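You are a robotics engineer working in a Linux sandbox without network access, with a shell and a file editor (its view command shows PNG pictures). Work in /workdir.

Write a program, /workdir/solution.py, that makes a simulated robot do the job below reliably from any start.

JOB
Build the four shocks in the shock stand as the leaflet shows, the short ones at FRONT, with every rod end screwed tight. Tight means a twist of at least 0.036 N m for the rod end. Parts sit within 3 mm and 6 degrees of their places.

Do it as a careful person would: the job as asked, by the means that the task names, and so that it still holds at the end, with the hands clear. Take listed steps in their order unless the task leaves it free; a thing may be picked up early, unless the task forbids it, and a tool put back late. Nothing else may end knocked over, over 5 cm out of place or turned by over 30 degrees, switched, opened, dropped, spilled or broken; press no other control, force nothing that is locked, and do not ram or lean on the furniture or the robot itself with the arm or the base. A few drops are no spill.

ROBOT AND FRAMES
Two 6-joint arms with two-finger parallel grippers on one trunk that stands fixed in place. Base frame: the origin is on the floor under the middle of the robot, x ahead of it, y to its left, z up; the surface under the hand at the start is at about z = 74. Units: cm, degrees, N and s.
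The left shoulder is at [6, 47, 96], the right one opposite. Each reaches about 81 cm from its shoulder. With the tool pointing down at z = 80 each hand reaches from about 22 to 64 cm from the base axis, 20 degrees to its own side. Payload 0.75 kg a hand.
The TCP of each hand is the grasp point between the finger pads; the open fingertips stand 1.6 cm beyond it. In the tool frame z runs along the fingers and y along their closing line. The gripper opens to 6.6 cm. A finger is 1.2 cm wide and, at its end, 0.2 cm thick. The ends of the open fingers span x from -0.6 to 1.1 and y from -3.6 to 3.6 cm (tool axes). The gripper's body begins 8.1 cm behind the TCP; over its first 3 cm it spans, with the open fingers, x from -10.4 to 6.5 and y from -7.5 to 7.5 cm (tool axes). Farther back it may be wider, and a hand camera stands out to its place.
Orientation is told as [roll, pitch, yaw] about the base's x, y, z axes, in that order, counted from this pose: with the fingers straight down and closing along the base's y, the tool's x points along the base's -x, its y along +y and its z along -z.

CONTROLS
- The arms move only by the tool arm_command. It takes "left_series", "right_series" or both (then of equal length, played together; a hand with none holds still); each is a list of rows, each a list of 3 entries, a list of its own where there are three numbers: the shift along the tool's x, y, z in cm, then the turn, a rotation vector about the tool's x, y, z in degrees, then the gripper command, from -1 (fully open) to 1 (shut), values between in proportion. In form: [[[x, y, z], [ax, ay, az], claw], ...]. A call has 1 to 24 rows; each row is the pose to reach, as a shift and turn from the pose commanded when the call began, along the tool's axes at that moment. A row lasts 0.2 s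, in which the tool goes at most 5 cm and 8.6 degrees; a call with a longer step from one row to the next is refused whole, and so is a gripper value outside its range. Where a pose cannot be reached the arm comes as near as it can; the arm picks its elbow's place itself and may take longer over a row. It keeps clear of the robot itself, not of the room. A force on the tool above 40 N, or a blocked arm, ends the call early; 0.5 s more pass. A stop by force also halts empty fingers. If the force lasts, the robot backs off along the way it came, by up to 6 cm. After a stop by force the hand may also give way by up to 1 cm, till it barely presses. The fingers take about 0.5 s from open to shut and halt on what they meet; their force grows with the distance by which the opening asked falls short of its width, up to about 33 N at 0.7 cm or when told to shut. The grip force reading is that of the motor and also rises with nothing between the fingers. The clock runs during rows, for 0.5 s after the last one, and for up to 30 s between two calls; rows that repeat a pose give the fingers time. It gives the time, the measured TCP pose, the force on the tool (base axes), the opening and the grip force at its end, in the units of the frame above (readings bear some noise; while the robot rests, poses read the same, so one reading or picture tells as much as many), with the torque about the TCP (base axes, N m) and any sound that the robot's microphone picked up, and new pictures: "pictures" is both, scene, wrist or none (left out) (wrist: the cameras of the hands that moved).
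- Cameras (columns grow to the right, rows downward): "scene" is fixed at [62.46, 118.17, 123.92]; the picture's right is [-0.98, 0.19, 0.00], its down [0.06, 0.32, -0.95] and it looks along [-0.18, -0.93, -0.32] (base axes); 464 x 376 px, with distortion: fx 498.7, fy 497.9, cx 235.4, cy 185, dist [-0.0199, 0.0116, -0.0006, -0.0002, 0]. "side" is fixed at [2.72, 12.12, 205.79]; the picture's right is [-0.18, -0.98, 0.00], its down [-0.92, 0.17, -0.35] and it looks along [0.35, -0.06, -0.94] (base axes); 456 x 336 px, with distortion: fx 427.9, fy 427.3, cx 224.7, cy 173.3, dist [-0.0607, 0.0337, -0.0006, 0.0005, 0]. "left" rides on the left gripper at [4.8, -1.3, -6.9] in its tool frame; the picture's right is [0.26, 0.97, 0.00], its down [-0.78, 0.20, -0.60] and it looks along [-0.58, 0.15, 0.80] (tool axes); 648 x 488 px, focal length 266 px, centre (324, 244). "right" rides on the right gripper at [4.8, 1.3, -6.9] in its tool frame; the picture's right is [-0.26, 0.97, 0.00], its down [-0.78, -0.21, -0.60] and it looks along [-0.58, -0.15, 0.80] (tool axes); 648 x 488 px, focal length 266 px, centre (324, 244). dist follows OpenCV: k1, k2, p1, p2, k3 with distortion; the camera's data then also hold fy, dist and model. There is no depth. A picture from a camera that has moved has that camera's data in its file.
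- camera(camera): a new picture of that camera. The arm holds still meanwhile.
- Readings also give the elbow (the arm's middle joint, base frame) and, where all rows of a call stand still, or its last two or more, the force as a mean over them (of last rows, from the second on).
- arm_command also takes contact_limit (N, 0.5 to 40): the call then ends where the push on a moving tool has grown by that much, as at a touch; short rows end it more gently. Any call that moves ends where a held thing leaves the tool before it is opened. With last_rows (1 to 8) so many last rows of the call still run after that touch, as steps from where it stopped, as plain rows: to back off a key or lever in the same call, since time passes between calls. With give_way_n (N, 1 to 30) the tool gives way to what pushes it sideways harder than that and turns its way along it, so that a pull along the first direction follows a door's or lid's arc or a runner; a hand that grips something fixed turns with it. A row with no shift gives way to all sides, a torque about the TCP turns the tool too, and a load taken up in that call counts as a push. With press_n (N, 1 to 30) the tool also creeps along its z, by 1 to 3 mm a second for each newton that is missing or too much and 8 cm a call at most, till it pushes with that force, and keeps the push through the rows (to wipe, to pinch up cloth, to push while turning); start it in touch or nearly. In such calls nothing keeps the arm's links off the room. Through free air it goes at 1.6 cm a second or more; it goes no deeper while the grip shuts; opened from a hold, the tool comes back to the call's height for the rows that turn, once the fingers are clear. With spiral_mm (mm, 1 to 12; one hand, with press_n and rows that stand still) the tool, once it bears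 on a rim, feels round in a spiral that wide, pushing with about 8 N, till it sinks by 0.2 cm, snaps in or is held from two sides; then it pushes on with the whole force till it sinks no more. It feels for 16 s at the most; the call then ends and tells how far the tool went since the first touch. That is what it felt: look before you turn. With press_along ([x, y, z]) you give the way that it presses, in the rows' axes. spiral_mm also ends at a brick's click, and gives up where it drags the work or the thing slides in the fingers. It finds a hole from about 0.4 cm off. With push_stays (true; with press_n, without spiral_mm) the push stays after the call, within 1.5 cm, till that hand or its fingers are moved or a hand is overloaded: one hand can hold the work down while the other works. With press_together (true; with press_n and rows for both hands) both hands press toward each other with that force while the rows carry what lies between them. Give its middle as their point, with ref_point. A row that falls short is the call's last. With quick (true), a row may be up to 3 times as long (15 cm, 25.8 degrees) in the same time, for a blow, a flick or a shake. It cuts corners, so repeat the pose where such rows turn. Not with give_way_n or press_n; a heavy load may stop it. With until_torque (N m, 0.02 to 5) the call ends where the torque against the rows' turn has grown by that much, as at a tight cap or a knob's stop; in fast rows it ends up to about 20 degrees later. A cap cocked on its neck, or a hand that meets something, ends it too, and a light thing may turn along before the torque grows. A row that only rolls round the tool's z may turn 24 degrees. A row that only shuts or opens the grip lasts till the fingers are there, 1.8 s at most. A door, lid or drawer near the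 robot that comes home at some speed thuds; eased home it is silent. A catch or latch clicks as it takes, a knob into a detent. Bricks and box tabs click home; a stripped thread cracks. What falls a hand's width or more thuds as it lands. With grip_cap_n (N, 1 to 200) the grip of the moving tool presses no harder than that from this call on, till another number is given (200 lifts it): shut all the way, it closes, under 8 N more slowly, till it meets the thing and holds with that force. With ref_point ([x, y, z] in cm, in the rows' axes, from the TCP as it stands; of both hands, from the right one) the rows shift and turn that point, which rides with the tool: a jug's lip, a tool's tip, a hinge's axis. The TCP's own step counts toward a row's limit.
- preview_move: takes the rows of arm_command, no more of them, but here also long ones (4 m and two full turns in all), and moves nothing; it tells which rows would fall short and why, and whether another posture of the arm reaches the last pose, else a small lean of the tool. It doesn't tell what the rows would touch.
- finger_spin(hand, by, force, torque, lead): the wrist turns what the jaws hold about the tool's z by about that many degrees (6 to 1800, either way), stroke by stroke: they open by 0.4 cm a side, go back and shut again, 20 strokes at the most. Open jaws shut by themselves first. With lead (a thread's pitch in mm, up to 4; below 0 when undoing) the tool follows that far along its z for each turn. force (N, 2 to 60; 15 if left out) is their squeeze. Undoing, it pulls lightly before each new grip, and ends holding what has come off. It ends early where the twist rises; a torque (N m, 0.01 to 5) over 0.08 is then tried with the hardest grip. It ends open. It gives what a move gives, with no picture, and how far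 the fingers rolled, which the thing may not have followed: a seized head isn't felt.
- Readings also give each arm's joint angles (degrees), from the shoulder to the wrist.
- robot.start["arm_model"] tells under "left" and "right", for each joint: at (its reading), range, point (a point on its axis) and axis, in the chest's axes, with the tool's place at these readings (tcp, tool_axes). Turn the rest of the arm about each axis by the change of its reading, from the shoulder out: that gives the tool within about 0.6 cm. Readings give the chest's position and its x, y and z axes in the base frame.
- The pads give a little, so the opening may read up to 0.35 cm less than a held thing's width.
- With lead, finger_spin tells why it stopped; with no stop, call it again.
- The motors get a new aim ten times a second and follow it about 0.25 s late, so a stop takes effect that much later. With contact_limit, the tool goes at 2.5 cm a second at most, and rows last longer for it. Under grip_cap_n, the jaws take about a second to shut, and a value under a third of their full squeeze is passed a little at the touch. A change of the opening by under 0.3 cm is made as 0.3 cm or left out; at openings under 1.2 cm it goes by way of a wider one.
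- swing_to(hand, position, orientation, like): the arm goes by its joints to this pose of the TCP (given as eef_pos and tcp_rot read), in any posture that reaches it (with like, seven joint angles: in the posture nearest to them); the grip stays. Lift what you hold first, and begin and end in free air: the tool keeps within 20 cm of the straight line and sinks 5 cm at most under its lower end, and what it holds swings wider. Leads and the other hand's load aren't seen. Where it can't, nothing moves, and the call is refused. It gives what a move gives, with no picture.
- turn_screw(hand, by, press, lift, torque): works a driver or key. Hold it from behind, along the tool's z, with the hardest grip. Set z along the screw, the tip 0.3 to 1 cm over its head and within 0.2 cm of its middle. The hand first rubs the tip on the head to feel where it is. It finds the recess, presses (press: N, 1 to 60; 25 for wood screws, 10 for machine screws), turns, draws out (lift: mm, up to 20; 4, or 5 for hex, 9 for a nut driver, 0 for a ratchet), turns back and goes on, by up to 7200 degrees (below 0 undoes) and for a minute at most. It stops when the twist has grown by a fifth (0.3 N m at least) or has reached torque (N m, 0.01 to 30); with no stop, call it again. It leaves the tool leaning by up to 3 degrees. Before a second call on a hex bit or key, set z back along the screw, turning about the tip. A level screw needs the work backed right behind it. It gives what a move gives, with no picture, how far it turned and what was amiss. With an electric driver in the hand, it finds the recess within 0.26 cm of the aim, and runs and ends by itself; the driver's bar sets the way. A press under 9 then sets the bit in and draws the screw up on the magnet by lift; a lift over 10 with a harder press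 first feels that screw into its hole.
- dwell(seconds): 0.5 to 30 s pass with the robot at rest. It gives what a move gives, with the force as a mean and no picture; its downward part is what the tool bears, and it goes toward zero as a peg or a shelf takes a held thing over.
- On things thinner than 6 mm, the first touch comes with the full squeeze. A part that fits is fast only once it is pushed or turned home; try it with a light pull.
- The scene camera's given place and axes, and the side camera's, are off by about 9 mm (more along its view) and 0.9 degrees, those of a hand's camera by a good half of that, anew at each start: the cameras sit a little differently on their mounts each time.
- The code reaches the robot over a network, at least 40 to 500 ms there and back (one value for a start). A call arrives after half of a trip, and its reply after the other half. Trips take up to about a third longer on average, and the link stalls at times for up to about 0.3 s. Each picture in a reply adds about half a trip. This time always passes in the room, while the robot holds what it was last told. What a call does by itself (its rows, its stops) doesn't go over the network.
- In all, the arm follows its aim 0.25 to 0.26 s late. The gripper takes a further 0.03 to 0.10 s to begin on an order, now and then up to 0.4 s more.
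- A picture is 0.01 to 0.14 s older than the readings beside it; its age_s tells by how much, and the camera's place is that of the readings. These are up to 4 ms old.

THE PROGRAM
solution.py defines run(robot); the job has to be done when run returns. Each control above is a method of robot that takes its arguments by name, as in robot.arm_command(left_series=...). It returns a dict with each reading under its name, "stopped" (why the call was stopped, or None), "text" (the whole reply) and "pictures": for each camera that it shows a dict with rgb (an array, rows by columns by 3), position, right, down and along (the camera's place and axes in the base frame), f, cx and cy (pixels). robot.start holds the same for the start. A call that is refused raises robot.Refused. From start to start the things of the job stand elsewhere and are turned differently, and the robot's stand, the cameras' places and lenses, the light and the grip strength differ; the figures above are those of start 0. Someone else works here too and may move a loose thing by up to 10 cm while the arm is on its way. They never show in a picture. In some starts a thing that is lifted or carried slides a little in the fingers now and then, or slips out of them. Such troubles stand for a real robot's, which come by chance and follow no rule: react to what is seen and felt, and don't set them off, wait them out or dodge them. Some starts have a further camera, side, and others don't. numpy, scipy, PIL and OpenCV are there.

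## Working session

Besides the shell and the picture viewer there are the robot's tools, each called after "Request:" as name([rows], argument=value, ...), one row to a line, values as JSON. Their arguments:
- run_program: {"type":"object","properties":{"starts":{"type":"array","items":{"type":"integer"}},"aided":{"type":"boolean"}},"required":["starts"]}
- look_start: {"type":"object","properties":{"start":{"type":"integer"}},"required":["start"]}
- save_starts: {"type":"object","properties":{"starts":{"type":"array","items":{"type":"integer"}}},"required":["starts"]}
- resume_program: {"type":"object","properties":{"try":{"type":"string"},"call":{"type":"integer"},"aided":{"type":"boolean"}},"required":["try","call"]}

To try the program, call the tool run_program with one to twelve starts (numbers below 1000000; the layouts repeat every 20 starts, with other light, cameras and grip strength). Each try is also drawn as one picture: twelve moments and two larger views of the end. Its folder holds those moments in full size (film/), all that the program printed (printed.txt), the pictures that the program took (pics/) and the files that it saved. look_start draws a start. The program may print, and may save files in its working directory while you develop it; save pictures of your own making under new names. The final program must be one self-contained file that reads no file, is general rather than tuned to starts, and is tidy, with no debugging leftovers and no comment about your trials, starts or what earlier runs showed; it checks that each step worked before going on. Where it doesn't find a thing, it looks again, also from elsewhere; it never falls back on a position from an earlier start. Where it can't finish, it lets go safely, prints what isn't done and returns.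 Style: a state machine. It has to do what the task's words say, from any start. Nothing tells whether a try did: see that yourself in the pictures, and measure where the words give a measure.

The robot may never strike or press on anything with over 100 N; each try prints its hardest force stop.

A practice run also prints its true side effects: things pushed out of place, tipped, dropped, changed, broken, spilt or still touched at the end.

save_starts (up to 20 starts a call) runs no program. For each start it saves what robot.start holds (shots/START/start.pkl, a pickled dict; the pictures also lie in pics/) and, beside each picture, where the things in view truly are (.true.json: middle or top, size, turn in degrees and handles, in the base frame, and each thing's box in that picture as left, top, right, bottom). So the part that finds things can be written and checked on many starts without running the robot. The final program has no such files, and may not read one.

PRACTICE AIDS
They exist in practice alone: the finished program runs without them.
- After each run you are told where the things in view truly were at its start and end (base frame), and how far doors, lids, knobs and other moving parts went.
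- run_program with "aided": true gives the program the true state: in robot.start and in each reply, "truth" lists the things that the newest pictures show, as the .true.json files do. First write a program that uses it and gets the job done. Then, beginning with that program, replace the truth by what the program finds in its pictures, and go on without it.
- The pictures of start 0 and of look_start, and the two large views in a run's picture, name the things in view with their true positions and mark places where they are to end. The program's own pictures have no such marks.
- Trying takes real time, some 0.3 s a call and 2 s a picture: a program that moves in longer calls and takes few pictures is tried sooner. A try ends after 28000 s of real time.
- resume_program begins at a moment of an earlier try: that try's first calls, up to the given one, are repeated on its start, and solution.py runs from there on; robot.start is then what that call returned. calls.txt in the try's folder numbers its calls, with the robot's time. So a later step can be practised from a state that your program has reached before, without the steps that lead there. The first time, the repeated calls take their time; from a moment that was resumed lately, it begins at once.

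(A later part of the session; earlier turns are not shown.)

```bash
cd /workdir && cat src/40_parts.py
```

```text
# ---------------------------------------------------------------------------------------------------------------------
# The parts, and their poses from their outlines in pictures
# ---------------------------------------------------------------------------------------------------------------------

# How much a colour looks like each paint; it drops by more than 1 from a part to what lies behind it.
PAINTS = {
    "red": lambda r, g, b: np.clip(np.minimum(r - g, r - 2 * g + b), 0, 70) / 14,
    "blue": lambda r, g, b: np.minimum(b - 1.15 * np.maximum(r, g), 60) / 12,
    "yellow": lambda r, g, b: np.minimum(g - 1.25 * b, 70) / 11,
    "white": lambda r, g, b: (b - 1.5 * np.clip(r - b - 10, 0, 50)) / 16,
    "black": lambda r, g, b: -np.minimum(np.maximum(np.maximum(r, g), b), 130) / 14,
    "black, not brown": lambda r, g, b: -np.minimum(np.maximum(g, b) + 2.2 * np.maximum(r - b - 6, 0), 130) / 14,
}
# A patch of paint rises by so much over its surroundings within so many pixels, or it reaches a sure level.
PATCHES = {"red": (2.0, 81, 9.0), "blue": (1.8, 9, 1.5), "yellow": (1.8, 9, 4.0), "white": (3.0, 81, 99.0),
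           "black": (4.0, 81, -3.0)}
# How far a pose may be off in x, y, z and in its turn about them.
RESTING = np.array([0.5, 0.5, 0.005, 0.1, 0.1, 20.0])
LEANING = np.array([0.3, 0.3, 0.2, 8.0, 8.0, 20.0])
FALLEN = np.array([0.7, 0.7, 0.15, 3.0, 3.0, 20.0])
IN_HOLE = np.array([0.1, 0.1, 0.02, 2.0, 2.0, 0.1])
ON_SEAT = np.array([0.1, 0.1, 0.3, 1.5, 1.5, 12.0])
IN_HAND = np.array([0.3, 0.2, 0.3, 1.0, 3.0, 1.0])


def eye(z, radius, thickness):
    """A ring eye that stands in a part's xz plane."""
    return lathe([(-thickness / 2, radius), (thickness / 2, radius)])[:, [0, 2, 1]] + [0, 0, z]


class Kind:
    """A part's shape about its z axis, from its foot up, as convex pieces with their paints."""

    def __init__(self, name, paint, pieces, bulk, pitch=0.0):
        self.name, self.paint, self.pieces, self.bulk, self.pitch = name, paint, pieces, bulk, pitch
        self.points = lathe([(z, radius) for low, high, radius in bulk for z in (low, high)], 12)
        self.height = self.points[:, 2].max()
        self.middle = UP * self.height / 2
        self.solids = Solids([prism(*section) for section in bulk])
        self.radius = max(radius for _, _, radius in bulk)


def damper(name, paint, shoulder, tip):
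    return Kind(name, paint, [(eye(0.63, 0.58, 0.6), "black"), (lathe([(1.3, 1.19), (2.3, 1.19)]), paint),
                              (lathe([(2.3, 0.98), (shoulder - 0.55, 0.98), (shoulder, 0.6)]), paint),
                              (lathe([(shoulder, 0.19), (tip, 0.19)], 12), None)],
                [(0, 1.3, 0.65), (1.3, 2.3, 1.19), (2.3, shoulder, 0.98), (shoulder, tip, 0.2)])


def spring(name, paint, length):
    return Kind(name, paint, [(lathe([(0, 1.28), (length, 1.28)]), paint)], [(0, length, 1.28)], pitch=0.85)


SHORT_DAMPER, LONG_DAMPER = damper("short damper", None, 6.65, 10.35), damper("long damper", "yellow", 7.8, 11.9)
COLLAR = Kind("collar", "red", [(lathe([(0, 1.45), (0.8, 1.45)]), "red")], [(0, 0.8, 1.45)])
SHORT_SPRING, LONG_SPRING = spring("short spring", "blue", 6.0), spring("long spring", "yellow", 7.6)
CUP = Kind("cup", "white", [(lathe([(0, 1.0), (0.4, 1.35), (0.9, 1.35)]), "white")], [(0, 0.4, 1.0), (0.4, 0.9, 1.35)])
HELD_CUP = Kind("held cup", None, [(lathe([(0, 1.0), (0.38, 1.0)], 36), None),
                                   (lathe([(0.38, 1.37), (0.83, 1.37), (0.9, 1.3)], 36), None)], CUP.bulk)
ROD_END = Kind("rod end", "black", [(lathe([(0, 0.55), (1.0, 0.55)]), "black"), (eye(2.0, 0.6, 0.62), "black"),
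                                    (box((-0.35, -0.31, 1.0), (0.35, 0.31, 2.0)), "black")], [(0, 2.6, 0.6)])
DAMPERS, SPRINGS = (SHORT_DAMPER, LONG_DAMPER), (SHORT_SPRING, LONG_SPRING)
KINDS = DAMPERS + (COLLAR,) + SPRINGS + (CUP, ROD_END)
EYE_YAWS = range(0, 180, 30)


class Part:
    """A part of some kind at a pose in the bench frame."""

    def __init__(self, kind, pose, spread=RESTING):
        self.kind, self.pose, self.spread = kind, pose, spread
        self.support, self.failures = 0.0, 0

    def doubt(self):
        """A cost of choosing this part next."""
        return 25.0 * max(0.0, 1.0 - self.support) + 3.0 * self.failures

    def middle(self):
        return self.pose.out_of(self.kind.middle)

    def along(self, shares):
        """Points on its axis, at shares of its height."""
        return self.pose.out_of(np.outer(shares, self.kind.height * UP))

    def tilt(self):
        return between(self.pose.R[:, 2], UP)

    def frames(self):
        """The poses that it may be said to have: either end of a lying spring or collar can become its top."""
        if self.kind in SPRINGS + (COLLAR,) and self.tilt() > 60:
            return [self.pose, self.pose @ Pose(2 * self.kind.middle, rot_y(180))]
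        return [self.pose]

    def solids(self):
        return self.kind.solids.placed(self.pose)

    def clashes(self, other):
        return other.solids().gap(self.along([0.25, 0.4, 0.55])) < 0.4

    def silhouette(self, view):
        return cv2.convexHull(view.project(self.pose.out_of(self.kind.points)).astype(np.float32))

    def outline(self, view):
        """Points of the part on its outline in a picture, with their outward normals there and their piece."""
        found, hulls = [], []
        for n, (points, _) in enumerate(self.kind.pieces):
            if self.kind is CUP and self.tilt() < 15:
                # Of a level cup only the bright face has a sharp outline.
                points = points[points[:, 2] > 0.8]
            uv = view.project(self.pose.out_of(points))
            order = cv2.convexHull(uv.astype(np.float32), returnPoints=False)[:, 0]
            order = np.r_[order, order[0]]
            sides = np.diff(uv[order], axis=0)
            length = norm(sides, axis=1) + 1e-9
            normals = sides[:, ::-1] * [1, -1] / length[:, None]
            hulls.append((normals, (normals * uv[order[1:]]).sum(1)))
            run = np.r_[0, length.cumsum()]
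            at = np.arange(0, run[-1], max(1.5, run[-1] / 70))
            k = np.searchsorted(run, at, "right") - 1
            t = ((at - run[k]) / length[k])[:, None]
            found.append(np.c_[points[order[k]] * (1 - t) + points[order[k + 1]] * t, normals[k], np.full(len(k), n)])
        e = np.vstack(found)
        uv = view.project(self.pose.out_of(e[:, :3]))
        outer = np.all([((uv @ N.T - d).max(1) > 1.0) | (e[:, 5] == n) for n, (N, d) in enumerate(hulls)], 0)
        return e[outer, :3], e[outer, 3:5], e[outer, 5].astype(int)

    def _grain(self, view):
        """By how many pixels the outline may differ from the true one."""
        return max(1.0, (0.11 if self.kind.pitch else 0.06) * view.f / max(view.depth(self.middle()), 5.0))

    def _match(self, view, cover, reach):
        """Outline points with the edges found for them, how many were sought, and the share of the outline in view."""
        local, normal, piece = self.outline(view)
        reach = np.ceil(reach * self._grain(view))
        P = self.pose.out_of(local)
        seen = view.shows(P) & ~cover.hide(P, view.camera.p, 0.05).any(0)
        local, normal, piece, uv = local[seen], normal[seen], piece[seen], view.project(P[seen])
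        found = np.zeros(len(uv), bool)
        for n in np.unique(piece):
            k, paint = piece == n, PAINTS.get(self.kind.pieces[n][1])
            if self.kind is ROD_END and self.tilt() > 60:
                # Lying, it has a deep shadow beside it.
                paint = PAINTS["black, not brown"]
            if self.kind.pitch:
                half = np.ceil(0.55 * self.kind.pitch * view.f / view.depth(self.middle()))
                colours = view.profiles(uv[k], normal[k], reach, np.arange(-half, half + 1))
                profile = np.take_along_axis(colours, paint(*colours.T).T.argmax(0)[None, ..., None], 0)[0]
            else:
                profile = view.profiles(uv[k], normal[k], reach, (-1, 0, 1)).mean(0)
            level = paint(*profile.T).T if paint else None
            strength = level[:, :-4] - level[:, 4:] if paint else norm(profile[:, :-4] - profile[:, 4:], axis=2) / 12
            offset, found[k] = strongest_edges(profile, strength, reach)
            uv[k] += offset[:, None] * normal[k]
        return local[found], uv[found], normal[found], len(found), seen.mean()

    def in_picture(self, view):
        axis = self.along([0, 0.5, 1])
        return view.depth(axis[1]) > 3 and (np.abs(view.project(axis) - view.centre) < view.centre + 15).all(1).any()

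    def agreement(self, view, cover, tolerance=1.15):
        """The share of the outline that is in view, and the share of that on which the picture has its edge."""
        if not self.in_picture(view):
            return 0.0, 0.0
        local, uv, normal, sought, seen = self._match(view, cover, 2)
        r = ((view.project(self.pose.out_of(local)) - uv) * normal).sum(1)
        hits = 1 / (1 + (r / tolerance / self._grain(view)) ** 4)
        return seen * min(1.0, sought / 15), float(hits.sum() / max(sought, 1))

    def borne_out(self, views, cover):
        """The share of its outline in some pictures on which they have an edge."""
        seen, share = np.array([self.agreement(view, cover) for view in views]).T
        return seen @ share / (seen.sum() + 0.1)

    def fit(self, views, cover, heading=0.0, reaches=(6, 3, 2)):
        """Move the pose to where the outline lies on the pictures' edges. The spread counts from the heading."""
        frame = np.kron(np.eye(2), rot_z(heading))
        expected, stiffness = self.pose, frame * self.spread ** -2.0 @ frame.T
        for reach in reaches:
            matches = [(view, *self._match(view, cover, reach)) for view in views if self.in_picture(view)]
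            matches = [m[:4] for m in matches if len(m[1]) > max(4, 0.35 * m[4])]
            for width in reach / np.array([1.5, 2.0, 2.5]):
                H, g = stiffness.copy(), stiffness @ self.pose.minus(expected)
                for view, local, uv, normal in matches:
                    P = self.pose.out_of(local)
                    r = ((view.project(P) - uv) * normal).sum(1) / self._grain(view)
                    pull = view.pull(P, normal, view.camera) / self._grain(view)
                    J = np.c_[pull, np.radians(np.cross(P - self.pose.p, pull))]
                    w = 1 / (1 + (r / width) ** 2) ** 2 / max(width, 1.0) ** 2
                    H += (J.T * w) @ J
                    g += (J.T * w) @ r
                self.pose = self.pose.nudged(-np.linalg.solve(H, g))


def centred_on_bore(cup, view):
    """A cup's pose, shifted at its height to where a picture has the dark bore in its face, if it has."""
    middle = cup.out_of(CUP.height * UP)
    centre = view.project(middle)
    spokes = view.project(cup.out_of(lathe([(CUP.height, 0.235)], 12))) - centre
    lengths = norm(spokes, axis=1, keepdims=True)
    steps = np.linspace(-0.5, 0.5, 61) * view.f / view.depth(middle)
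    shifts = np.stack(np.meshgrid(steps, steps), -1).reshape(-1, 2)
    inner, outer = (np.log(view.sample(centre + shifts[:, None] + spokes * scale).sum(2) + 10)
                    for scale in (0.6, 1.2 + 1.5 / lengths))
    rise = np.minimum(outer - inner, 0.25)
    contrast = rise.mean(1) + rise.min(1)
    top = (contrast > contrast.max() - 0.03) & (norm(shifts - shifts[contrast.argmax()], axis=1) < lengths.max())
    shift = view.at_height(centre + shifts[top].mean(0), middle[2]) - middle
    return cup.shifted(shift) if contrast.max() > 0.15 and norm(shift) < 0.7 else cup


def seen_in_hand(kind, tool, held, views, cover):
    """A held part as the pictures have it, or None. It may have slid in the fingers or swung about their closing line."""
    expected, heading = tool @ held, heading_of(tool)
    if kind is CUP:
        part = Part(HELD_CUP, centred_on_bore(expected, views[0]), IN_HAND * [1, 1, 0.4, 1, 1, 1])
        part.fit(views, cover, heading)
        return part if part.agreement(views[0], cover)[1] > 0.6 and part.tilt() < 7 else None
    trials = []
    for swing, sink in ((0, 0), (0, 0.8), (-12, 0), (12, 0), (0, 1.6), (-28, 0), (28, 0)):
        part = Part(kind, expected.turned_about(tool.out_of(UP), turn(swing * tool.R[:, 1])).shifted(-sink * UP), IN_HAND)
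        part.fit(views, cover, heading)
        part.support = part.borne_out(views, cover) - 0.1 * bool(trials)
        trials.append(part)
        if part.support > 0.6:
            break
    best = max(trials, key=lambda trial: trial.support)
    return best if best.support > 0.35 else None


def eye_misfits(part, view, spins):
    """For each spin of a damper about its axis, how little a picture looks like its black eye with the bright bush."""
    half = int(view.f / view.depth(part.pose.p)) + 2
    corner = np.rint(view.project(part.pose.out_of(0.63 * UP))).astype(int) - half
    level = view.sample(corner + np.stack(np.meshgrid(*[np.arange(2 * half)] * 2), -1)).max(2)

    def drawn(spin, *shapes):
        canvas, pose = np.full((8 * half, 8 * half), 255, np.uint8), part.pose @ Pose(0 * UP, rot_z(spin))
        for points, shade in shapes:
            pixels = (view.project(pose.out_of(points)) - corner + 0.375) * 32
            cv2.fillConvexPoly(canvas, cv2.convexHull(pixels.astype(np.int32)), shade, shift=3)
        return cv2.GaussianBlur(cv2.resize(canvas, level.shape, interpolation=cv2.INTER_AREA) / 255, (0, 0), 0.6)

    near = drawn(0, (lathe([(-0.1, 0.6), (0.2, 0.8), (1.3, 0.8)]), 0)) < 0.5
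    near &= drawn(0, (lathe([(1.25, 1.25), (2.3, 1.25)]), 0)) > 0.95
    if near.sum() < 20:
        return np.zeros(len(spins))
    bright, misfits = np.clip((level - np.percentile(level[near], 12)) / 45, 0, 1), []
    for spin in spins:
        face = [0, 0.3 * np.sign((part.pose.into(view.camera.p) @ rot_z(spin))[1]), 0]
        model = drawn(spin, (eye(0.63, 0.52, 0.57), 0), (eye(0.63, 0.33, 0.04) + face, 255), (eye(0.63, 0.2, 0.04) + face, 100))
        misfits.append(((np.minimum(1.5 * model, 1) - bright)[near] ** 2).mean())
    return np.array(misfits) / (min(misfits) + 0.05)


def attitudes(kind):
    """The ways in which a part may rest, each with its spread."""
    if kind in (COLLAR, CUP):
        return [(np.eye(3), RESTING)] + [(rot_z(yaw) @ rot_y(tilt), LEANING) for yaw in range(0, 360, 45) for tilt in (28, 55)]
    standing, yaws, rolls = (EYE_YAWS, range(0, 360, 12), (0, 90)) if kind is ROD_END else ([0], range(0, 180, 12), [0])
    lying = [rot_z(yaw) @ rot_y(90) @ rot_z(roll) for yaw in yaws for roll in rolls]
    return [(R, RESTING) for R in [rot_z(yaw) for yaw in standing] + lying]


def overlap(a, b):
    """The share of two convex outlines' joint area that they have in common."""
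    shared = cv2.intersectConvexConvex(a, b)[0]
    return shared / (cv2.contourArea(a) + cv2.contourArea(b) - shared + 1e-6)


def blobs(view, paint, known):
    """Convex outlines of the patches of a paint that the mask of known things does not account for."""
    colours = cv2.GaussianBlur(view.rgb * view.gain, (0, 0), 0.7)
    level, (least, width, sure) = PAINTS[paint](*cv2.split(colours)), PATCHES[paint]
    rise = cv2.morphologyEx(level, cv2.MORPH_TOPHAT, np.ones((width, width), np.uint8))
    mask = (((rise > least) | (level > sure)) & ~known).astype(np.uint8)
    if width < 20:
        mask = cv2.morphologyEx(mask, cv2.MORPH_CLOSE, np.ones((width, width)))
    outlines = cv2.findContours(mask, cv2.RETR_EXTERNAL, cv2.CHAIN_APPROX_SIMPLE)[0]
    hulls = [cv2.convexHull(outline).astype(np.float32) for outline in outlines]
    return sorted((hull for hull in hulls if 40 < cv2.contourArea(hull) < 30000), key=cv2.contourArea)[-25:]


def guesses(kind, view, hull):
    """The few resting poses, upright and other, in which a part would cover about the same patch of the picture."""
    moments, upright, other = cv2.moments(hull), [], []
    centre = np.array([moments["m10"], moments["m01"]]) / moments["m00"]
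    ground = view.at_height(centre, BOARD[1, 2] + kind.radius)
    size = kind.radius * (kind.height + kind.radius) * 2 * (view.f / view.depth(ground)) ** 2
    if view.depth(ground) > 45 or np.abs(ground[:2]).max() > 60 or not 0.2 < moments["m00"] / size < 5:
        return []
    for R, spread in attitudes(kind):
        drop = ((kind.middle - kind.points) @ R[2]).max()
        for level in (TABLE_Z, BOARD[1, 2]):
            middle = view.at_height(centre, level + drop)
            inside = np.minimum(middle - BOARD[0], BOARD[1] - middle)[:2].min()
            if (level == TABLE_Z and abs(inside) < 2.5) if spread is LEANING else (inside < 0.3) == (level == TABLE_Z) or abs(inside) < 0.6:
                part = Part(kind, Pose(middle - R @ kind.middle, R), spread)
                (upright if R[2, 2] > 0.99 else other).append((overlap(part.silhouette(view), hull), part))
    groups = (upright, 2), (other, 6 if kind is ROD_END else 2)
    return [part for group, most in groups for share, part in sorted(group, key=lambda g: -g[0])[:most] if share > 0.45]


def damper_likeness(kind, view, free, P):
    """How much a picture looks like a damper that runs from each point along its row of points, which are 0.4 apart:
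    a black eye, a bar of gold or silver, then a rod."""
    shoulder = kind.bulk[2][1]
    pixels, side = view.project(P).astype(np.float32), np.cross(P[0, 1] - P[0, 0], P - view.camera.p)
    aside = (view.project(P + side / (norm(side, axis=2, keepdims=True) + 1e-9)) - pixels).astype(np.float32)
    seen = cv2.remap(free, pixels[..., 0], pixels[..., 1], cv2.INTER_NEAREST) * (P[..., 0] > BOARD[0, 0] - 12)
    # Colours on both sides of the axis: on the rod, beside the rod, on the body, beside the body.
    lines = [[view.sample(pixels + way * off * aside) for off in (0.1, 0.4, 0.8, 1.2)] for way in (-1, 1)]

    def mean(values, low, high):
        """For a foot at each point, the mean of the values between two places along the damper."""
        smooth = cv2.blur(np.atleast_3d(values) * seen[..., None], (int((high - low) / 0.4), 1))
        return np.roll(smooth, -int((low + high) / 0.8 + 0.5), 1)

    body = [norm(mean(np.clip(line[2] - line[3], -20, 20), 2.3, shoulder - 0.5), axis=2) for line in lines]
    rod = [norm(mean(np.clip(line[0] - line[1], -20, 20), shoulder + 0.3, kind.height), axis=2) for line in lines]
    red, _, blue = cv2.split(sum(line[1] + line[2] for line in lines) + 4)
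    metal = np.clip((0.55 - blue / red if kind.paint else 0.4 - np.abs(blue / red - 1.05)) / 0.2, 0, 1)
    dark = np.clip((70 - np.minimum(*[line[1].max(2) for line in lines])) / 30, 0, 1)
    return (0.1 * np.add(*body) + 0.16 * np.minimum(*rod) + 3 * mean(dark, 0.2, 1.1) - 4 * mean(dark, 2.3, shoulder)
            + 8 * mean(metal, 2.3, shoulder) - 2 * mean(metal, shoulder + 0.3, kind.height))


def fallen_guesses(kind, view, known):
    """The poses, lying or standing on its eye, in which a dropped damper best matches a picture."""
    free, middle, peaks = np.where(known, 0, 1).astype(np.float32), view.at_height(view.centre * [1, 0.6], BOARD[1, 2]), []
    grid = np.stack(np.meshgrid(np.arange(-24, 20, 0.4), np.arange(-22, 22, 0.2), [0]), -1)[:, :, 0]
    for yaw in range(0, 360, 8):
        P = middle + UP + grid @ rot_z(-yaw)
        score = damper_likeness(kind, view, free, P)
        peaks.append((score.max(), rot_z(yaw) @ rot_y(91), P.reshape(-1, 3)[score.argmax()]))
    for _, R, foot in sorted(peaks, key=lambda peak: -peak[0])[:10]:
        for ground in {BOARD[1, 2] if over_board(foot + z * R[:, 2]) else TABLE_Z for z in (1.5, kind.bulk[2][1])}:
            yield Part(kind, Pose(view.at_height(view.project(foot + 4 * R[:, 2]), ground + 1.1) - 4 * R[:, 2], R), FALLEN)
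    feet = middle + 0.7 * grid.reshape(-1, 3) @ rot_z(-bearing(middle - view.camera.p))
    feet[:, 2] = [BOARD[1, 2] if over_board(foot) else TABLE_Z for foot in feet]
    score = damper_likeness(kind, view, free, feet[:, None] + np.arange(0, kind.height + 1, 0.4)[:, None] * UP)[:, 0]
    for _ in range(3):
        foot = feet[score.argmax()]
        score[norm(feet - foot, axis=1) < 1.5] = -np.inf
        yield Part(kind, Pose(foot, np.eye(3)), FALLEN)
```

```bash
cd /workdir && cat src/60_plan.py
```

```text
# ---------------------------------------------------------------------------------------------------------------------
# Planning: grips, ways to a seat, paths, and where the other hand watches from
# ---------------------------------------------------------------------------------------------------------------------

DAMPER_FOOT, COLLAR_FOOT, SPRING_FOOT = 76.0, 78.3, 79.1
LEAST_ROOM = 0.3
SWING_OPENING = 2.2
ANY_SPIN = range(0, 360, 15)
RELAY_COST, NO_WAY = 2.0, 100.0


class Seat:
    """Where a part is to stand, or to lie. The heights are those of its foot: seated, the lowest and highest at which
    it may be let go, where the fit begins to guide it, and clear of everything. Yaws, if given, are the only ones."""

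    def __init__(self, kind, xy, seated, lowest, highest, entry, clear, yaws=None, name=None, lying=False):
        self.kind, self.xy, self.yaws, self.name, self.lying = kind, np.array(xy), yaws, name, lying
        self.attitude = Pose([-kind.height / 2 * lying, 0, 0], rot_y(90 * lying))
        self.seated, self.entry, self.clear = seated, entry, clear
        close_fit = not lying and (kind in DAMPERS or name is not None and kind in (CUP, ROD_END))
        self.play, self.push = 0.06 if close_fit else 0.15, 0.5 if close_fit and kind is not CUP else 0.05
        self.leeway = 1.0 if not (name or close_fit) else 0.4 if kind in DAMPERS + (ROD_END,) else 0.2
        self.levels = np.linspace(lowest, highest, int((highest - lowest) / 0.6) + 2 + (name is None)) if highest > lowest else [lowest]

    def at(self, z, yaw=0.0):
        return Pose(np.r_[self.xy, z], rot_z(yaw)) @ self.attitude

    def tool(self, held):
        """The tool's pose in the frame of the part that it holds; a lying part has the fingers come from above."""
        return Pose(held.p, held.R @ rot_z(bearing(held.R[2]) * self.lying)).inverse()

    def is_under(self, part):
        return norm(part.pose.p[:2] - self.xy) < 1.0


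def leaflet_steps():
    """The seats of the stand, step by step: dampers, collars, springs, cups, rod ends."""
    columns = []
    for n, y in enumerate(SOCKET_Y):
        damper, spring = (SHORT_DAMPER, SHORT_SPRING) if y > 0 else (LONG_DAMPER, LONG_SPRING)
        shoulder, tip = DAMPER_FOOT + damper.bulk[2][1], DAMPER_FOOT + damper.height
        cup = SPRING_FOOT + spring.height - CUP.bulk[0][1]
        heights = ((damper, DAMPER_FOOT, DAMPER_FOOT, DAMPER_FOOT, BLOCK[1, 2], RING_Z + 1.3, (-90, 90)),
                   (COLLAR, COLLAR_FOOT, COLLAR_FOOT + 0.3, shoulder - 1.1, shoulder, tip + 1.2, None),
                   (spring, SPRING_FOOT, SPRING_FOOT + 0.3, shoulder - 1.1, shoulder, tip + 1.2, None),
                   (CUP, cup, cup + 0.5, cup + 0.5, tip, tip + 1.2, None),
                   (ROD_END, tip - 0.5, tip - 0.1, tip - 0.1, tip, tip + 1.2, None))
        columns.append([Seat(kind, (0.0, y), *rest, "the %s of shock %d" % (kind.name, n + 1)) for kind, *rest in heights])
    return [list(step) for step in zip(*columns)]


class Grip:
    """The tool's pose in a part's frame. The pads' lowest corner is at the height tip, and the part's axis passes
    through the middle of as much of the pads as lies within rise above that, but at most past behind their ends."""

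    def __init__(self, lean, tip, rise, width, spins=ANY_SPIN, cost=0.0, past=1.1):
        R, way = tool_axes(0, lean), -1 if lean < 0 else 1
        pad = PAD[PAD[:, 2] > -1.0] @ R.T
        section = way * pad[pad[:, 2] <= pad[:, 2].min() + rise, 0]
        middle = way * max((section.min() + section.max()) / 2, section.max() - past)
        self.tool = Pose([-middle, 0, tip - pad[:, 2].min()], R)
        self.tip, self.width, self.spins = tip, width, spins
        self.cost = cost + abs(lean - 10) / 30 + 0.5 * (lean < 0) + max(0.0, abs(lean) - 60) / 5

    def from_below(self):
        """The same hold with the fingers coming from the part's foot; it only serves to lay the part down elsewhere."""
        grip = copy(self)
        grip.tool, grip.cost = Pose((2 * self.tip + 0.4 * self.width) * UP, rot_y(180)) @ self.tool, self.cost + 2
        return grip


@lru_cache(None)
def grips(kind):
    if kind in DAMPERS:
        holds = [(kind.height - 2.0, 1.1, 0.38), (kind.height - 1.3, 0.8, 0.38, ANY_SPIN, 1.5, 0.9),
                 (kind.bulk[2][1] - 3.0, 1.2, 1.96, ANY_SPIN, 4.0, 0.75), (kind.bulk[2][1] + 0.4, 1.1, 0.38, ANY_SPIN, 5.0, 0.55)]
    elif kind in SPRINGS:
        holds = [(kind.height - 2.5, 1.2, 2.56), (kind.height - 1.8, 0.9, 2.56, ANY_SPIN, 0.8),
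                 (kind.height - 4.0, 1.2, 2.56, ANY_SPIN, 1.5)]
    elif kind is ROD_END:
        holds = [(1.25, 0.75, 0.62, (0, 180)), (0.45, 0.55, 1.1, ANY_SPIN, 3.0, 0.4)]
    else:
        holds = [(0.15, 0.35, 2.9) if kind is COLLAR else (0.2, 0.45, 2.7)]
    found = [Grip(lean, *hold) for hold in holds for lean in range(-85, 86, 5)]
    if kind in DAMPERS or kind is ROD_END:
        found += [grip.from_below() for grip in found if grip.width > 1]
    return sorted(found, key=lambda grip: grip.cost)


def backed_off(pose):
    """From here a hand sees what it is about to take, or has just let go."""
    return pose.shifted(4.0 * UP - 3.5 * pose.R[:, 2])


class Route:
    """One part's way to a seat: the hand, its grip, and its pose and opening for taking the part."""

    def __init__(self, part, seat, cost=NO_WAY, hand=None, grip=None, pose=None, opening=None):
        self.cost, self.hand, self.part, self.seat = cost, hand, part, seat
        self.grip, self.pose, self.opening = grip, pose, opening
        self.misfits, self.stops = 0.0, 0


class Strokes:
    """How a hand swings about the axis of a rod end, from the first heading to the last, in steps of some degrees."""

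    def __init__(self, hand, seat, lean):
        self.hand, self.seat, self.grip = hand, seat, Grip(lean, 0.3, 0.55, 1.0)
        self.point = self.grip.tool.into(UP * self.grip.tip)
        self.step = np.clip(6 / np.sin(np.radians(lean + 1)), 8, 23)
        self.first = self.last = self.eye = None
        self.centrings = 0

    def at(self, heading, rise=0.0):
        return self.seat.at(self.seat.seated + rise, heading) @ self.grip.tool

    def swing(self, start, end, step, rise=0.0):
        return [self.at(heading, rise) for heading in np.linspace(start, end, int(abs(end - start) / step) + 2)[1:]]


class Planner:
    """Plans for the world as it is when the planner is made."""

    def __init__(self, world, hands):
        self.world, self.hands = world, hands
        self.obstacles, self.pick = lru_cache(None)(self.obstacles), lru_cache(None)(self.pick)

    def obstacles(self, *but):
        return self.world.cover(*but) + self.world.leaflet + TRUNK.placed(self.hands[0].calibration.base())

    @staticmethod
    def room(hand, pose, opening, obstacles, floor=0.25, loaded=False):
        """How near a gripper comes to the obstacles; it may come nearer to the floor by the given amount."""
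        points = hand.gripper.points(opening)
        if loaded and hand.load:
            points = np.vstack([points, hand.held.out_of(hand.load.kind.solids.points)])
        points = pose.out_of(points)
        return min(obstacles.gap(points), hand.gripper.solids(opening).gap(pose.into(obstacles.points)),
                   FLOOR.gap(points) + floor)

    @staticmethod
    def strain(hand, *poses):
        """A cost of reaching the poses; it is higher where something has gone wrong before."""
        slack = 8.0
        for pose in poses:
            slack = min(slack, hand.slack(pose))
            if slack < 0:
                return NO_WAY
        mishaps = sum(norm(d[:3]) < 9 and norm(d[3:]) < 20 for d in (poses[0].minus(pose) for pose in hand.mishaps))
        return (8 - slack) / 4 + abs(wrap(heading_of(poses[0]) - hand.azimuth(poses[0].p))) / 60 + 2 * mishaps ** 2

    def pick(self, hand, part, grip, heading=None):
        """The best pose and opening for a grip on a part, with their cost. A heading, if given, is preferred."""
        options = []
        for frame, spin in product(part.frames(), grip.spins):
            if grip.spins is ANY_SPIN:
                spin += bearing(frame.R[2]) if part.tilt() > 5 else -bearing(frame.R[:, 0])
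            pose = Pose(frame.p, frame.R @ rot_z(spin)) @ grip.tool
            if abs(pose.R[2, 1]) < (0.72 if part.tilt() > 60 else 0.17) and pose.R[2, 2] < -0.45:
                if part.tilt() > 60:
                    pose = pose.shifted(np.clip(0.12 - FLOOR.gap(pose.out_of(hand.gripper.points(2.5))), 0, 0.25) * UP)
                off = 0.0 if heading is None else abs(wrap(heading_of(pose) - heading)) / 15
                slant = 3 * abs(pose.R[2, 1]) + 3 * (abs(pose.R[2, 1]) > 0.17)
                options.append((self.strain(hand, pose, backed_off(pose)) + off + slant, pose))
        best = NO_WAY, None, None
        for cost, pose in sorted(options, key=lambda option: option[0]):
            for extra, spare in ((0.0, 1.6), (1.0, 1.0)):
                if cost + extra >= best[0]:
                    break
                opening, obstacles = round(grip.width + spare, 1), self.obstacles(part)
                room = self.room(hand, pose, opening, obstacles, floor=0.25)
                if room > LEAST_ROOM and self.room(hand, backed_off(pose), opening, obstacles) > 2 * LEAST_ROOM \
                        and hand.gripper.body.gap(pose.into(part.solids().points)) > 2 * LEAST_ROOM:
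                    tight = max(0.0, 1.0 - self.room(hand, pose, opening, obstacles, floor=1.0))
                    best = min(best, (cost + extra + 3 * tight, pose, opening), key=lambda option: option[0])
        return best

    def place(self, hand, part, held, width, seat, yaws=None):
        """The best yaw and level at which to let a held part go, with their cost."""
        tool, opening, obstacles = seat.tool(held), round(width + 1.0, 1), self.obstacles(part)
        ahead = hand.azimuth(np.r_[seat.xy, 0]) - heading_of(seat.attitude @ tool)
        options = [(self.strain(hand, seat.at(seat.clear, yaw) @ tool, seat.at(seat.levels[0], yaw) @ tool), yaw)
                   for yaw in yaws or ahead + np.array(ANY_SPIN)]
        best = NO_WAY, None, None
        for cost, yaw in sorted(options):
            for level in seat.levels:
                fall = cost + 0.4 * (level - seat.levels[0])
                if fall >= best[0]:
                    break
                pose = seat.at(level, yaw) @ tool
                if self.room(hand, pose, opening, obstacles) > LEAST_ROOM:
                    tight = max(0.0, 0.9 - self.room(hand, pose, opening, obstacles, floor=1.0))
                    best = min(best, (fall + 3 * tight, yaw, level), key=lambda option: option[0])
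        return best

    def _place_cost(self, hand, part, grip, seat):
        held = grip.tool.inverse()
        if not seat.yaws:
            return self.place(hand, part, held, grip.width, seat)[0]
        # How a damper's eye is turned shows only after it is lifted, so the hand needs leeway to turn it.
        ahead = hand.azimuth(np.r_[seat.xy, 0])
        costs = [self.place(hand, part, held, grip.width, seat, [ahead + off])[0] for off in (0, -25, 25)]
        return costs[0] + min(4.0, max(costs) - costs[0])

    def route(self, part, seat):
        """The cheapest way to take a part and put it on a seat with one grip."""
        best = Route(part, seat)
        for grip, hand in product(grips(part.kind), self.hands):
            if grip.cost >= best.cost:
                break
            twist = wrap(bearing(part.pose.R[:, 0]) - 90, 180)
            heading = round(hand.azimuth(np.r_[seat.xy, 0]) + twist, -1) if seat.yaws and part.tilt() < 15 else None
            cost, pose, opening = self.pick(hand, part, grip, heading)
            if grip.cost + cost < best.cost:
                cost += grip.cost + self._place_cost(hand, part, grip, seat)
                best = Route(part, seat, cost, hand, grip, pose, opening) if cost < best.cost else best
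        return best

    def rests(self, part):
        """Free places where a part can be left for a while. On the board it rests as it did, standing or lying."""
        kind, others, top = part.kind, self.world.cover(part), RACK[1, 2]
        lying = part.tilt() > 60 and kind.height > 2 * kind.radius
        rests = [Seat(kind, hole[:2], hole[2], hole[2], hole[2], top, top + 1.5) for hole in RACK_HOLES
                 if kind in DAMPERS and others.gap((hole + 4 * UP)[None]) > 0.5]
        if lying or kind not in DAMPERS:
            z, free = BOARD[1, 2] + kind.radius * lying, 3.2 + kind.height / 3 * lying
            rests += [Seat(kind, (x, y), z, z + 0.05, z + 0.5, z + 0.6, z + 2.5, lying=lying)
                      for x in (-8.2, -12.0, 7.0, 0.0) for y in np.arange(-28.0, 29.0, 4.0)
                      if others.gap(np.array([[x, y, BOARD[1, 2] + 0.5]])) > free and (x < 7 or not lying)]
        return rests

    def supposing(self, route):
        """A planner for when a route has been gone, and the part as it is then."""
        part, seat, world = route.part, route.seat, copy(self.world)
        yaw = self.place(route.hand, part, route.grip.tool.inverse(), route.grip.width, seat)[1]
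        moved = Part(part.kind, seat.at(seat.seated, yaw or 0.0))
        world.loose, world.mounted = [other for other in world.loose if other is not part], world.mounted + [moved]
        return Planner(world, self.hands), moved

    def relay(self, part, seat, laid=False):
        """The first leg of the cheapest way to a seat by way of a rest, with the cost of the whole way. A part that is
        laid down may have to be stood up on a second rest."""
        ways = [Route(part, seat)]
        for rest in sorted(self.rests(part), key=lambda rest: norm(rest.xy - seat.xy) + norm(rest.xy - part.pose.p[:2])):
            first = None if laid and rest.lying else self.route(part, rest)
            if first and first.hand:
                planner, moved = self.supposing(first)
                onward = planner.route(moved, seat)
                first.cost += RELAY_COST + (planner.relay(moved, seat, True) if rest.lying and not onward.hand else onward).cost
                ways += [first] * int(first.cost < NO_WAY)
            if len(ways) > 4:
                break
        return min(ways, key=lambda way: way.cost)

    def _pairs(self, seats):
        """The routes that together fill the seats best, the easiest first. Some may lack a hand."""
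        parts = [part for part in self.world.loose if part.kind in [seat.kind for seat in seats]]
        routes = {(part, seat): self.route(part, seat) for part in parts for seat in seats if part.kind is seat.kind}
        costs = np.array([[min(routes[part, seat].cost, 20 + norm(part.pose.p[:2] - seat.xy) / 10) + part.doubt()
                           if (part, seat) in routes else NO_WAY for seat in seats] for part in parts])
        pairs = sorted(zip(*linear_sum_assignment(costs.reshape(-1, len(seats)))), key=lambda pair: costs[pair])
        return [routes[parts[i], seats[j]] for i, j in pairs if costs[i, j] < NO_WAY]

    def _in_good_order(self, seats):
        """A standing damper may bar the way to the next socket. Returns how few seats need stay empty, and the first
        route toward that."""
        best = len(seats), None
        for route in self._pairs(seats) if seats else []:
            if route.hand and best[0]:
                rest = [seat for seat in seats if seat is not route.seat]
                empty = self.supposing(route)[0]._in_good_order(rest)[0]
                best = (empty, route) if empty < best[0] else best
        return best

    def next_route(self, seats):
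        """What to do next toward filling the seats, or None."""
        routes = self._pairs(seats)
        if seats[0].kind in DAMPERS:
            # A damper that lies comes first: every one that stands in its socket leaves less room to get at it.
            first = self._in_good_order(seats)[1]
            routes = [route for route in routes if route.part.tilt() > 60] + ([first] if first else routes)
        for route in routes:
            if not route.hand or route.cost > 7.0 and not route.part.failures:
                route = min(route, self.relay(route.part, route.seat), key=lambda way: way.cost)
            if route.hand:
                return route
        return None

    def path(self, hand, goal, other, opening=0.0):
        """Joint angles that take a hand to a pose past all that stands in the way, or None. A load is kept low."""
        start, obstacles = hand.pose(), self.obstacles(hand.load) + other
        opening = round(max(opening, hand.opening, (1 - hand.claw) * FULL_OPENING / 2), 1)
        ends = [(end, self.room(hand, end, opening, obstacles, 0.0, True)) for end in (start, goal)]

        def surplus(q):
            pose = hand.calibration.tool(q)
            need = min([2.0] + [room - 0.15 + 0.3 * norm(pose.minus(end) * [1, 1, 0, 0.15, 0.15, 0.15]) for end, room in ends])
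            return self.room(hand, pose, opening, obstacles, 0.0, True) - need

        best, most = None, -0.8
        heights = [0] + [z for z in (83, 86, 89, 92, 95, 99, 104, 110) if z > min(start.p[2], goal.p[2])]
        for back, height, inward in product([0], heights, (0, 7)) if hand.load else product((0, 6), heights, [0]):
            rise, fall = (self._way_up(hand, end, back, height, inward) for end in (start, goal))
            if any(q is None for q in rise + fall):
                continue
            path = rise[1:] + rise[1:][-1:] + hand.joint_path(rise[-1], fall[-1]) + (fall[::-1] if len(fall) > 1 else [])
            least = min(surplus(q) for a, b in zip([hand.q] + path, path) for q in ((a + b) / 2, b))
            if least >= 0:
                return path
            if least > most:
                best, most = path, least
        return best

    def _way_up(self, hand, pose, back, height, inward):
        """Joint angles from a pose back along the fingers, up to a height, and in toward the near side of the board."""
        poses = [pose]
        if back and pose.p[2] < 95:
            poses += pose.line_to(pose.shifted(-back * pose.R[:, 2]), 2.2)
        if poses[-1].p[2] < height - 0.5:
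            poses += poses[-1].line_to(self.raised(hand, poses[-1], height), 2.2)
        if inward and pose.p[0] > -inward:
            poses += poses[-1].line_to(poses[-1].shifted([-inward - poses[-1].p[0], 0, 0]), 2.2)
        return [hand.calibration.joints(pose) for pose in poses]

    @staticmethod
    def raised(hand, pose, height):
        """The pose lifted to a height, and drawn in toward the shoulder as far as reach demands."""
        inward = -rot_z(hand.azimuth(pose.p))[:, 0]
        lifted = [pose.shifted((height - pose.p[2]) * UP + k * inward) for k in range(12)]
        return next((up for up in lifted if hand.slack(up) > -3), pose)

    def watch(self, hand, worker, low, seat):
        """A hand's path to where it sees the foot of the worker's load from the side, and stays clear of the worker
        down to the pose low. The path is empty if the present pose is nearly as good, and None if there is none.
        With a rod end the spring under it has to show as well."""
        pose, part = worker.pose(), worker.load
        points = (pose @ worker.held).out_of(part.kind.points[part.kind.points[:, 2] < 1.4])
        target, body = points.mean(0), worker.gripper.solids(round(worker.opening + 1.0, 1))
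        busy, obstacles = body.placed(pose) + body.placed(low), self.obstacles(part)
        screens = body.placed(pose) + self.world.cover_of(seat) + self.world.leaflet
        if part.kind is ROD_END and seat.name:
            points = np.vstack([points, seat.at(0.0).out_of(lathe([(seat.seated - 2.5, 1.0), (seat.seated - 4.5, 1.0)], 6))])
        own_ray, wanted = target - worker.calibration.camera(worker.q).p, 18 if part.kind in DAMPERS else 33
        options = [(-0.8, hand.pose())]
        for distance, off, rise in product((16, 19, 22, 26, 31, 36), (0, -15, 15, -30, 30, -50, 50), (-8, 0, 12)):
            R = tool_axes(hand.azimuth(target) + off, 75 - wanted - rise)
            options.append((abs(off) / 60, hand.looking(target, R, distance, 135)))
        ranked = []
        for cost, option in options:
            camera = option @ hand.calibration.lens()
            ray, (x, y, z) = target - camera.p, camera.into(target)
            if z > 10 and abs(x / z) < 0.6 and -0.7 < y / z < -0.25 and hand.slack(option) > -1:
                hidden = screens.hide(points, camera.p, 0.1).any(0).mean()
                ranked.append((cost + norm(ray) / 6 + abs(between(ray, -UP) - 90 + wanted) / 10 + 4 * hidden
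                               + max(0.0, abs(between(ray, own_ray) - 90) - 25) / 8, option))
        for _, option in sorted(ranked, key=lambda option: option[0]):
            if self.room(hand, option, FULL_OPENING, obstacles, 0.0) > 1.5 \
                    and self.room(hand, option, FULL_OPENING, busy, 50.0) > 3.0:
                path = [] if option is options[0][1] else self.path(hand, option, worker.solids(), FULL_OPENING)
                if path is not None:
                    return path
        return None

    def strokes(self, part, seat):
        """The quickest strokes with which to screw a rod end down."""
        options, obstacles = [], self.obstacles(part)
        for hand, lean in product(self.hands, range(0, 56, 5)):
            strokes, ahead = Strokes(hand, seat, lean), hand.azimuth(part.pose.p)

            def free(off):
                pose = strokes.at(ahead + off)
                return hand.slack(pose.shifted(2 * UP)) > 0 and self.room(hand, pose, SWING_OPENING, obstacles) > 0.35

            ends = [next((off for off in range(0, way * 130, way * 5) if not free(off)), way * 130) for way in (1, -1)]
            strokes.first, strokes.last = ahead + ends[0] - 10, ahead + ends[1] + 10
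            if strokes.first - strokes.last > 25:
                options.append((1 / strokes.step + 3 / (strokes.first - strokes.last) + lean / 5000, strokes))
        if not options:
            raise Trouble("no hand can turn " + seat.name)
        return min(options, key=lambda option: option[0])[1]
```

```bash
cd /workdir && sed -n 1,290p src/70_job.py
```

```text
# ---------------------------------------------------------------------------------------------------------------------
# The job
# ---------------------------------------------------------------------------------------------------------------------

# Where to look for the stand, in the base frame, with y toward the hand's own side.
STAND_SEARCH = [(45, 10), (45, -10), (45, 30), (32, 10), (58, 15)]
# Looks over the bench: x, y toward the hand's own side, lean, heading off the arm's plane, roll.
SURVEY = [(-2, 0, 10, 0, 0), (-10, 6, 0, 0, 50), (2, 2, 35, -25, 0), (-12, 8, 15, 0, -60), (-2, 8, 30, 30, 20),
          (-12, 20, 10, 0, 110), (-16, 24, 0, 0, 0), (-12, 36, 5, 0, 40), (2, 24, 10, 0, 0), (6, 34, 15, 0, -30)]
SEARCH_GRID = [(x, y) for x in (-17, -4, 9) for y in (-42, -25, -8, 8, 25, 42)]
# Offsets in x, y and yaw for one try after another at getting a part in.
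SEEK = [(0, 0, 0), (0, 0, 0), (0.08, 0, 8), (-0.08, 0, -8), (0, 0.08, -14), (0, -0.08, 14), (0.1, 0.08, -4),
        (-0.1, -0.08, 4), (-0.1, 0.08, 20), (0.1, -0.08, -20)]
SEAT_TORQUE = 0.16
THREAD_PITCH, THREAD_TURNS = 0.07, 8.0
LIGHT_GRIP = 0.75
SLOT_PLAY = 7.0
MOST_SETBACKS = 40


class Job:
    """The state machine: each state is a method that returns the next state, or None at the end."""

    def __init__(self, robot):
        self.robot = robot
        self.hands = [Hand(robot, "left"), Hand(robot, "right")]
        self.world, self.steps = World(), leaflet_steps()
        self.filled, self.tight = {}, set()
        self.turns, self.tighten_tries = dict.fromkeys(self.steps[-1], 0.0), dict.fromkeys(self.steps[-1], 0)
        self.route = self.strokes = self.yaw = self.level = self.missed_at = None
        self.outlooks, self.searches, self.tries, self.setbacks = [], 0, 0, 0

    def run(self, state):
        while state:
            try:
                patience = MOST_SETBACKS + 8 * any(hand.load for hand in self.hands)
                state = self.finish() if self.setbacks > patience else state()
            except (Trouble, self.robot.Refused) as trouble:
                self.setback(trouble)
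                state = self.recover

    def setback(self, reason):
        print("Setback:", reason)
        self.setbacks += 1

    def slack_rod_ends(self):
        """The seats whose rod ends are on and still worth turning."""
        return [seat for seat, tries in self.tighten_tries.items() if seat in self.filled and seat not in self.tight and tries < 4]

    # Moving and looking

    def planner(self):
        return Planner(self.world, self.hands)

    def other(self, hand):
        return self.hands[hand is self.hands[0]]

    def travel(self, hand, goal, *later):
        """Take a hand to a pose. The other hand is parked if it is in the way there or at the later poses."""
        other, planner = self.other(hand), self.planner()
        hand.regain_aim()
        crowded = min(planner.room(hand, pose, FULL_OPENING, other.solids(), 50.0, True) for pose in (goal, *later)) < 2.5
        path = None if crowded and not other.load else planner.path(hand, goal, other.solids())
        if path is None and not other.parked and not other.load:
            self.park(other)
            path = planner.path(hand, goal, other.solids())
        if path is None:
            raise Trouble("the %s hand has no free way" % hand.side)
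        hand.follow_joints(path)

    def park(self, hand):
        if not hand.parked:
            hand.regain_aim()
            path = self.planner().path(hand, hand.calibration.tool(PARKED), self.other(hand).solids())
            if path is None:
                raise Trouble("the %s hand has no free way back" % hand.side)
            hand.follow_joints(path)
            hand.parked = True

    def look(self, hand):
        other = self.other(hand)
        picture = self.robot.camera(camera=hand.side)["pictures"][hand.side]
        view = View(hand, picture, other.gripper.solids(round(other.opening, 1)).placed(other.pose()))
        view.locate(sum((h.load.kind.solids.placed(h.pose() @ h.held) for h in self.hands if h.load), self.world.parts()))
        return view

    @staticmethod
    def outlook(hand, x, y, lean, heading=0.0, roll=0.0, distance=30.0, lowest=95.0, z=76.0):
        """A high pose from which a hand sees a place, leaning as little more than asked as reach allows; or None."""
        target = np.array([x, y, z])
        for more in range(0, 50, 4):
            R = tool_axes(hand.azimuth(target) + heading, lean + more) @ rot_z(roll)
            short = lowest - hand.looking(target, R, distance).p[2]
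            pose = hand.looking(target, R, distance + 1.3 * max(short, 0.0))
            if hand.slack(pose) > 0:
                return pose
        return None

    # States

    def find_stand(self):
        """Fix the bench frame; until then the hands only move high above the table."""
        self.world.loose = [Part(LONG_DAMPER, Pose(hole, np.eye(3))) for hole in RACK_HOLES]
        for hand, side in zip(self.hands[::-1], (-1, 1)):
            other = self.other(hand)
            other.regain_aim()
            other.follow_joints(other.joint_path(other.q, PARKED))
            other.parked = True
            for target in [None] + STAND_SEARCH:
                pose = target and self.outlook(hand, target[0], side * target[1], 15, 20 * side, distance=36, lowest=99)
                if pose:
                    hand.regain_aim()
                    hand.follow_joints(hand.joint_path(hand.q, hand.joints(pose)))
                if self._makes_out_stand(hand):
                    other.calibration.guess_bench(*hand.calibration.stand())
                    return self.survey
        self.setback("the shock stand was not found")
        return None

    def _makes_out_stand(self, hand):
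        picture = self.robot.camera(camera=hand.side)["pictures"][hand.side]
        rough = View(hand, picture).rough_stand()
        for flip in (0, 180) if rough else ():
            hand.calibration.guess_bench(rough[0], rough[1] + flip)
            if View(hand, picture).locate(self.world.parts()):
                return True
        hand.calibration.guess_bench(np.zeros(2), 0.0)
        return False

    def survey(self):
        """Each hand looks over its half of the bench, which also calibrates its arm."""
        views = []
        for hand in sorted(self.hands, key=lambda hand: hand.parked):
            self.park(self.other(hand))
            side = np.sign(hand.calibration.shoulder()[1])
            for x, y, lean, heading, roll in SURVEY:
                pose = self.outlook(hand, x, side * y, lean, side * heading, side * roll)
                if pose:
                    self.travel(hand, pose)
                    views.append(self.look(hand))
        views = [view for view in views if view.located or view.locate(self.world.parts())]
        if any(sum(view.hand is hand for view in views) < 3 for hand in self.hands):
            raise Trouble("a camera has made out too little of the bench")
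        self.world.take_in_survey(views)
        return self.choose

    def choose(self):
        """The next part of the leaflet's first unfinished step."""
        if self.slack_rod_ends():
            return self.run_down
        for step in self.steps:
            seats = [seat for seat in step if seat not in self.filled]
            if seats:
                self.route, self.yaw, self.tries = self.planner().next_route(seats), None, 0
                return self.approach if self.route else self.search
        return self.finish

    def search(self):
        """Take another look, first where a part went missing, then all over the table."""
        if not self.outlooks:
            self.searches += 1
            if self.searches > 3:
                return self.finish
            near = [] if self.missed_at is None else [tuple(self.missed_at[:2])] * 2
            grid = sorted(SEARCH_GRID, key=lambda xy: norm(np.subtract(xy, near[0] if near else 0)))
            self.outlooks = [(xy, 70 * ((self.searches + k) % 3 - 1)) for k, xy in enumerate(near + grid)]
        self._look_over(*self.outlooks.pop(0))
        return self.choose

    def _look_over(self, xy, roll):
        hand = min(self.hands, key=lambda hand: norm(hand.calibration.shoulder()[:2] - xy))
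        planner = self.planner()
        for pose in (self.outlook(hand, *xy, 5, roll=roll, distance=25, lowest=92), self.outlook(hand, *xy, 5)):
            if pose and planner.room(hand, pose, FULL_OPENING, planner.obstacles(), 0.0) > 1.5:
                hand.want_opening(FULL_OPENING)
                self.travel(hand, pose)
                self.world.take_in(self.look(hand))
                break

    def approach(self):
        """Hover by the part and see exactly where it is now."""
        route = self.route
        hand, part, planned = route.hand, route.part, route.pose
        hand.want_opening(route.opening)
        self.travel(hand, backed_off(planned), planned)
        view = self.look(hand)
        self.world.take_in(view, part)
        if part not in self.world.loose or not self.world.examine(part, view):
            self.setback("a %s is not where it was" % part.kind.name)
            self.world.distrust(part)
            hand.mishaps.append(planned)
            self.missed_at = part.middle()
            return self.choose
        _, route.pose, route.opening = self.planner().pick(hand, part, route.grip, heading_of(planned))
        if route.pose is None:
            self.setback("a %s cannot be taken as planned" % part.kind.name)
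            return self.choose
        change = route.pose.minus(planned)
        if norm(change[:3]) < 2.5 and norm(change[3:]) < 25:
            return self.pick
        self.setbacks += 0.2
        return self.approach

    def pick(self):
        route = self.route
        hand, part = route.hand, route.part
        point, way = route.grip.tool.into(UP * route.grip.tip), unit(UP - route.pose.R[2, 1] * route.pose.R[:, 1])
        high, above = route.pose.shifted(3.2 * way), route.pose.shifted(0.9 * way)
        hand.want_opening(route.opening)
        hand.follow(hand.pose().line_to(high, 1.5) + high.line_to(above, 0.8))
        hand.settle(above, point, sideways=0.1, upright=0.3, tries=3)
        hand.settle(route.pose, point, sideways=0.15, upright=0.1, tries=3)
        hand.set_opening(0.0)
        held = hand.pose().inverse() @ min(part.frames(), key=lambda frame: frame.R[:, 2] @ route.pose.R[:, 2])
        held.p[1] -= held.out_of(UP * route.grip.tip)[1]
        if not self._grips(hand):
            self.setback("the fingers missed a %s" % part.kind.name)
            self.world.distrust(part)
            hand.mishaps.append(route.pose)
            self._let_go(hand, route.opening, 4.0)
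            return self.choose
        self.world.take_away(part)
        hand.load, hand.held = part, held
        self.outlooks, self.searches = [], 0
        hand.straight(hand.pose().shifted(3.0 * UP), 0.8)
        return self.carry

    def _grips(self, hand):
        width = self.route.grip.width
        return (0.7 * width - 0.15 if width > 2 else 0.12) < hand.opening < max(width, 1.1) + 0.3

    def _let_go(self, hand, opening, rise):
        hand.load = None
        hand.set_opening(opening)
        hand.straight(self.planner().raised(hand, hand.pose(), hand.pose().p[2] + rise), 1.0)

    def carry(self):
        """Bring the part over its seat, and see with both cameras how it sits in the fingers."""
        route = self.route
        hand, seat, observer = route.hand, route.seat, self.other(route.hand)
        for look in range(4):
            planner, there = self.planner(), look + self.tries > 0
            choices = [seat.yaws] if seat.yaws and there else [[self.yaw], None] if there else [None]
            plans = [planner.place(hand, hand.load, hand.held, route.grip.width, seat, yaws) for yaws in choices]
            if plans[-1][0] >= NO_WAY:
                return self.put_aside
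            _, self.yaw, self.level = next(plan for plan in plans if plan[0] < NO_WAY)
            hover, low = (seat.at(z, self.yaw) @ seat.tool(hand.held) for z in (seat.clear, self.level))
            change = hover.minus(hand.pose())
            if look and norm(change[:3]) < 1.2 and norm(change[3:]) < 7:
                break
            if there and norm(change[3:]) < 60:
                hand.straight(hover, 1.0)
            else:
                self.travel(hand, hover, low)
            if seat.lying:
                return self.insert if self._grips(hand) else self.lose
            views, path = [self.look(hand)], planner.watch(observer, hand, low, seat)
            if path:
                observer.want_opening(FULL_OPENING)
                observer.regain_aim()
                observer.follow_joints(path)
            if path is not None:
                views.append(self.look(observer))
            if not self._grips(hand):
                return self.lose
            if not self._measure_load(hand, views) and seat.name:
                self.setback("a %s sits badly in the fingers" % seat.kind.name)
                return self.put_aside
        return self.insert

    def _measure_load(self, hand, views):
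        tool = hand.pose()
        part = seen_in_hand(hand.load.kind, tool, hand.held, views, self.world.cover())
        if part and part.kind in DAMPERS and len(views) > 1:
            spins = np.arange(0, 180, 3)
            part.pose = Pose(part.pose.p, part.pose.R @ rot_z(bearing(part.pose.R.T @ tool.R[:, 1]) - 90))
            self.route.misfits = self.route.misfits * 0.7 + eye_misfits(part, views[1], spins)
            part.pose = Pose(part.pose.p, part.pose.R @ rot_z(spins[self.route.misfits.argmin()]))
        if part:
            hand.held = tool.inverse() @ part.pose
        return part

    def insert(self):
        """Lower the part in short pushes for as long as the readings show it going in."""
        hand, seat = self.route.hand, self.route.seat
        dx, dy, spin = SEEK[self.tries]
        tool, foot = seat.tool(hand.held), hand.held.p
```

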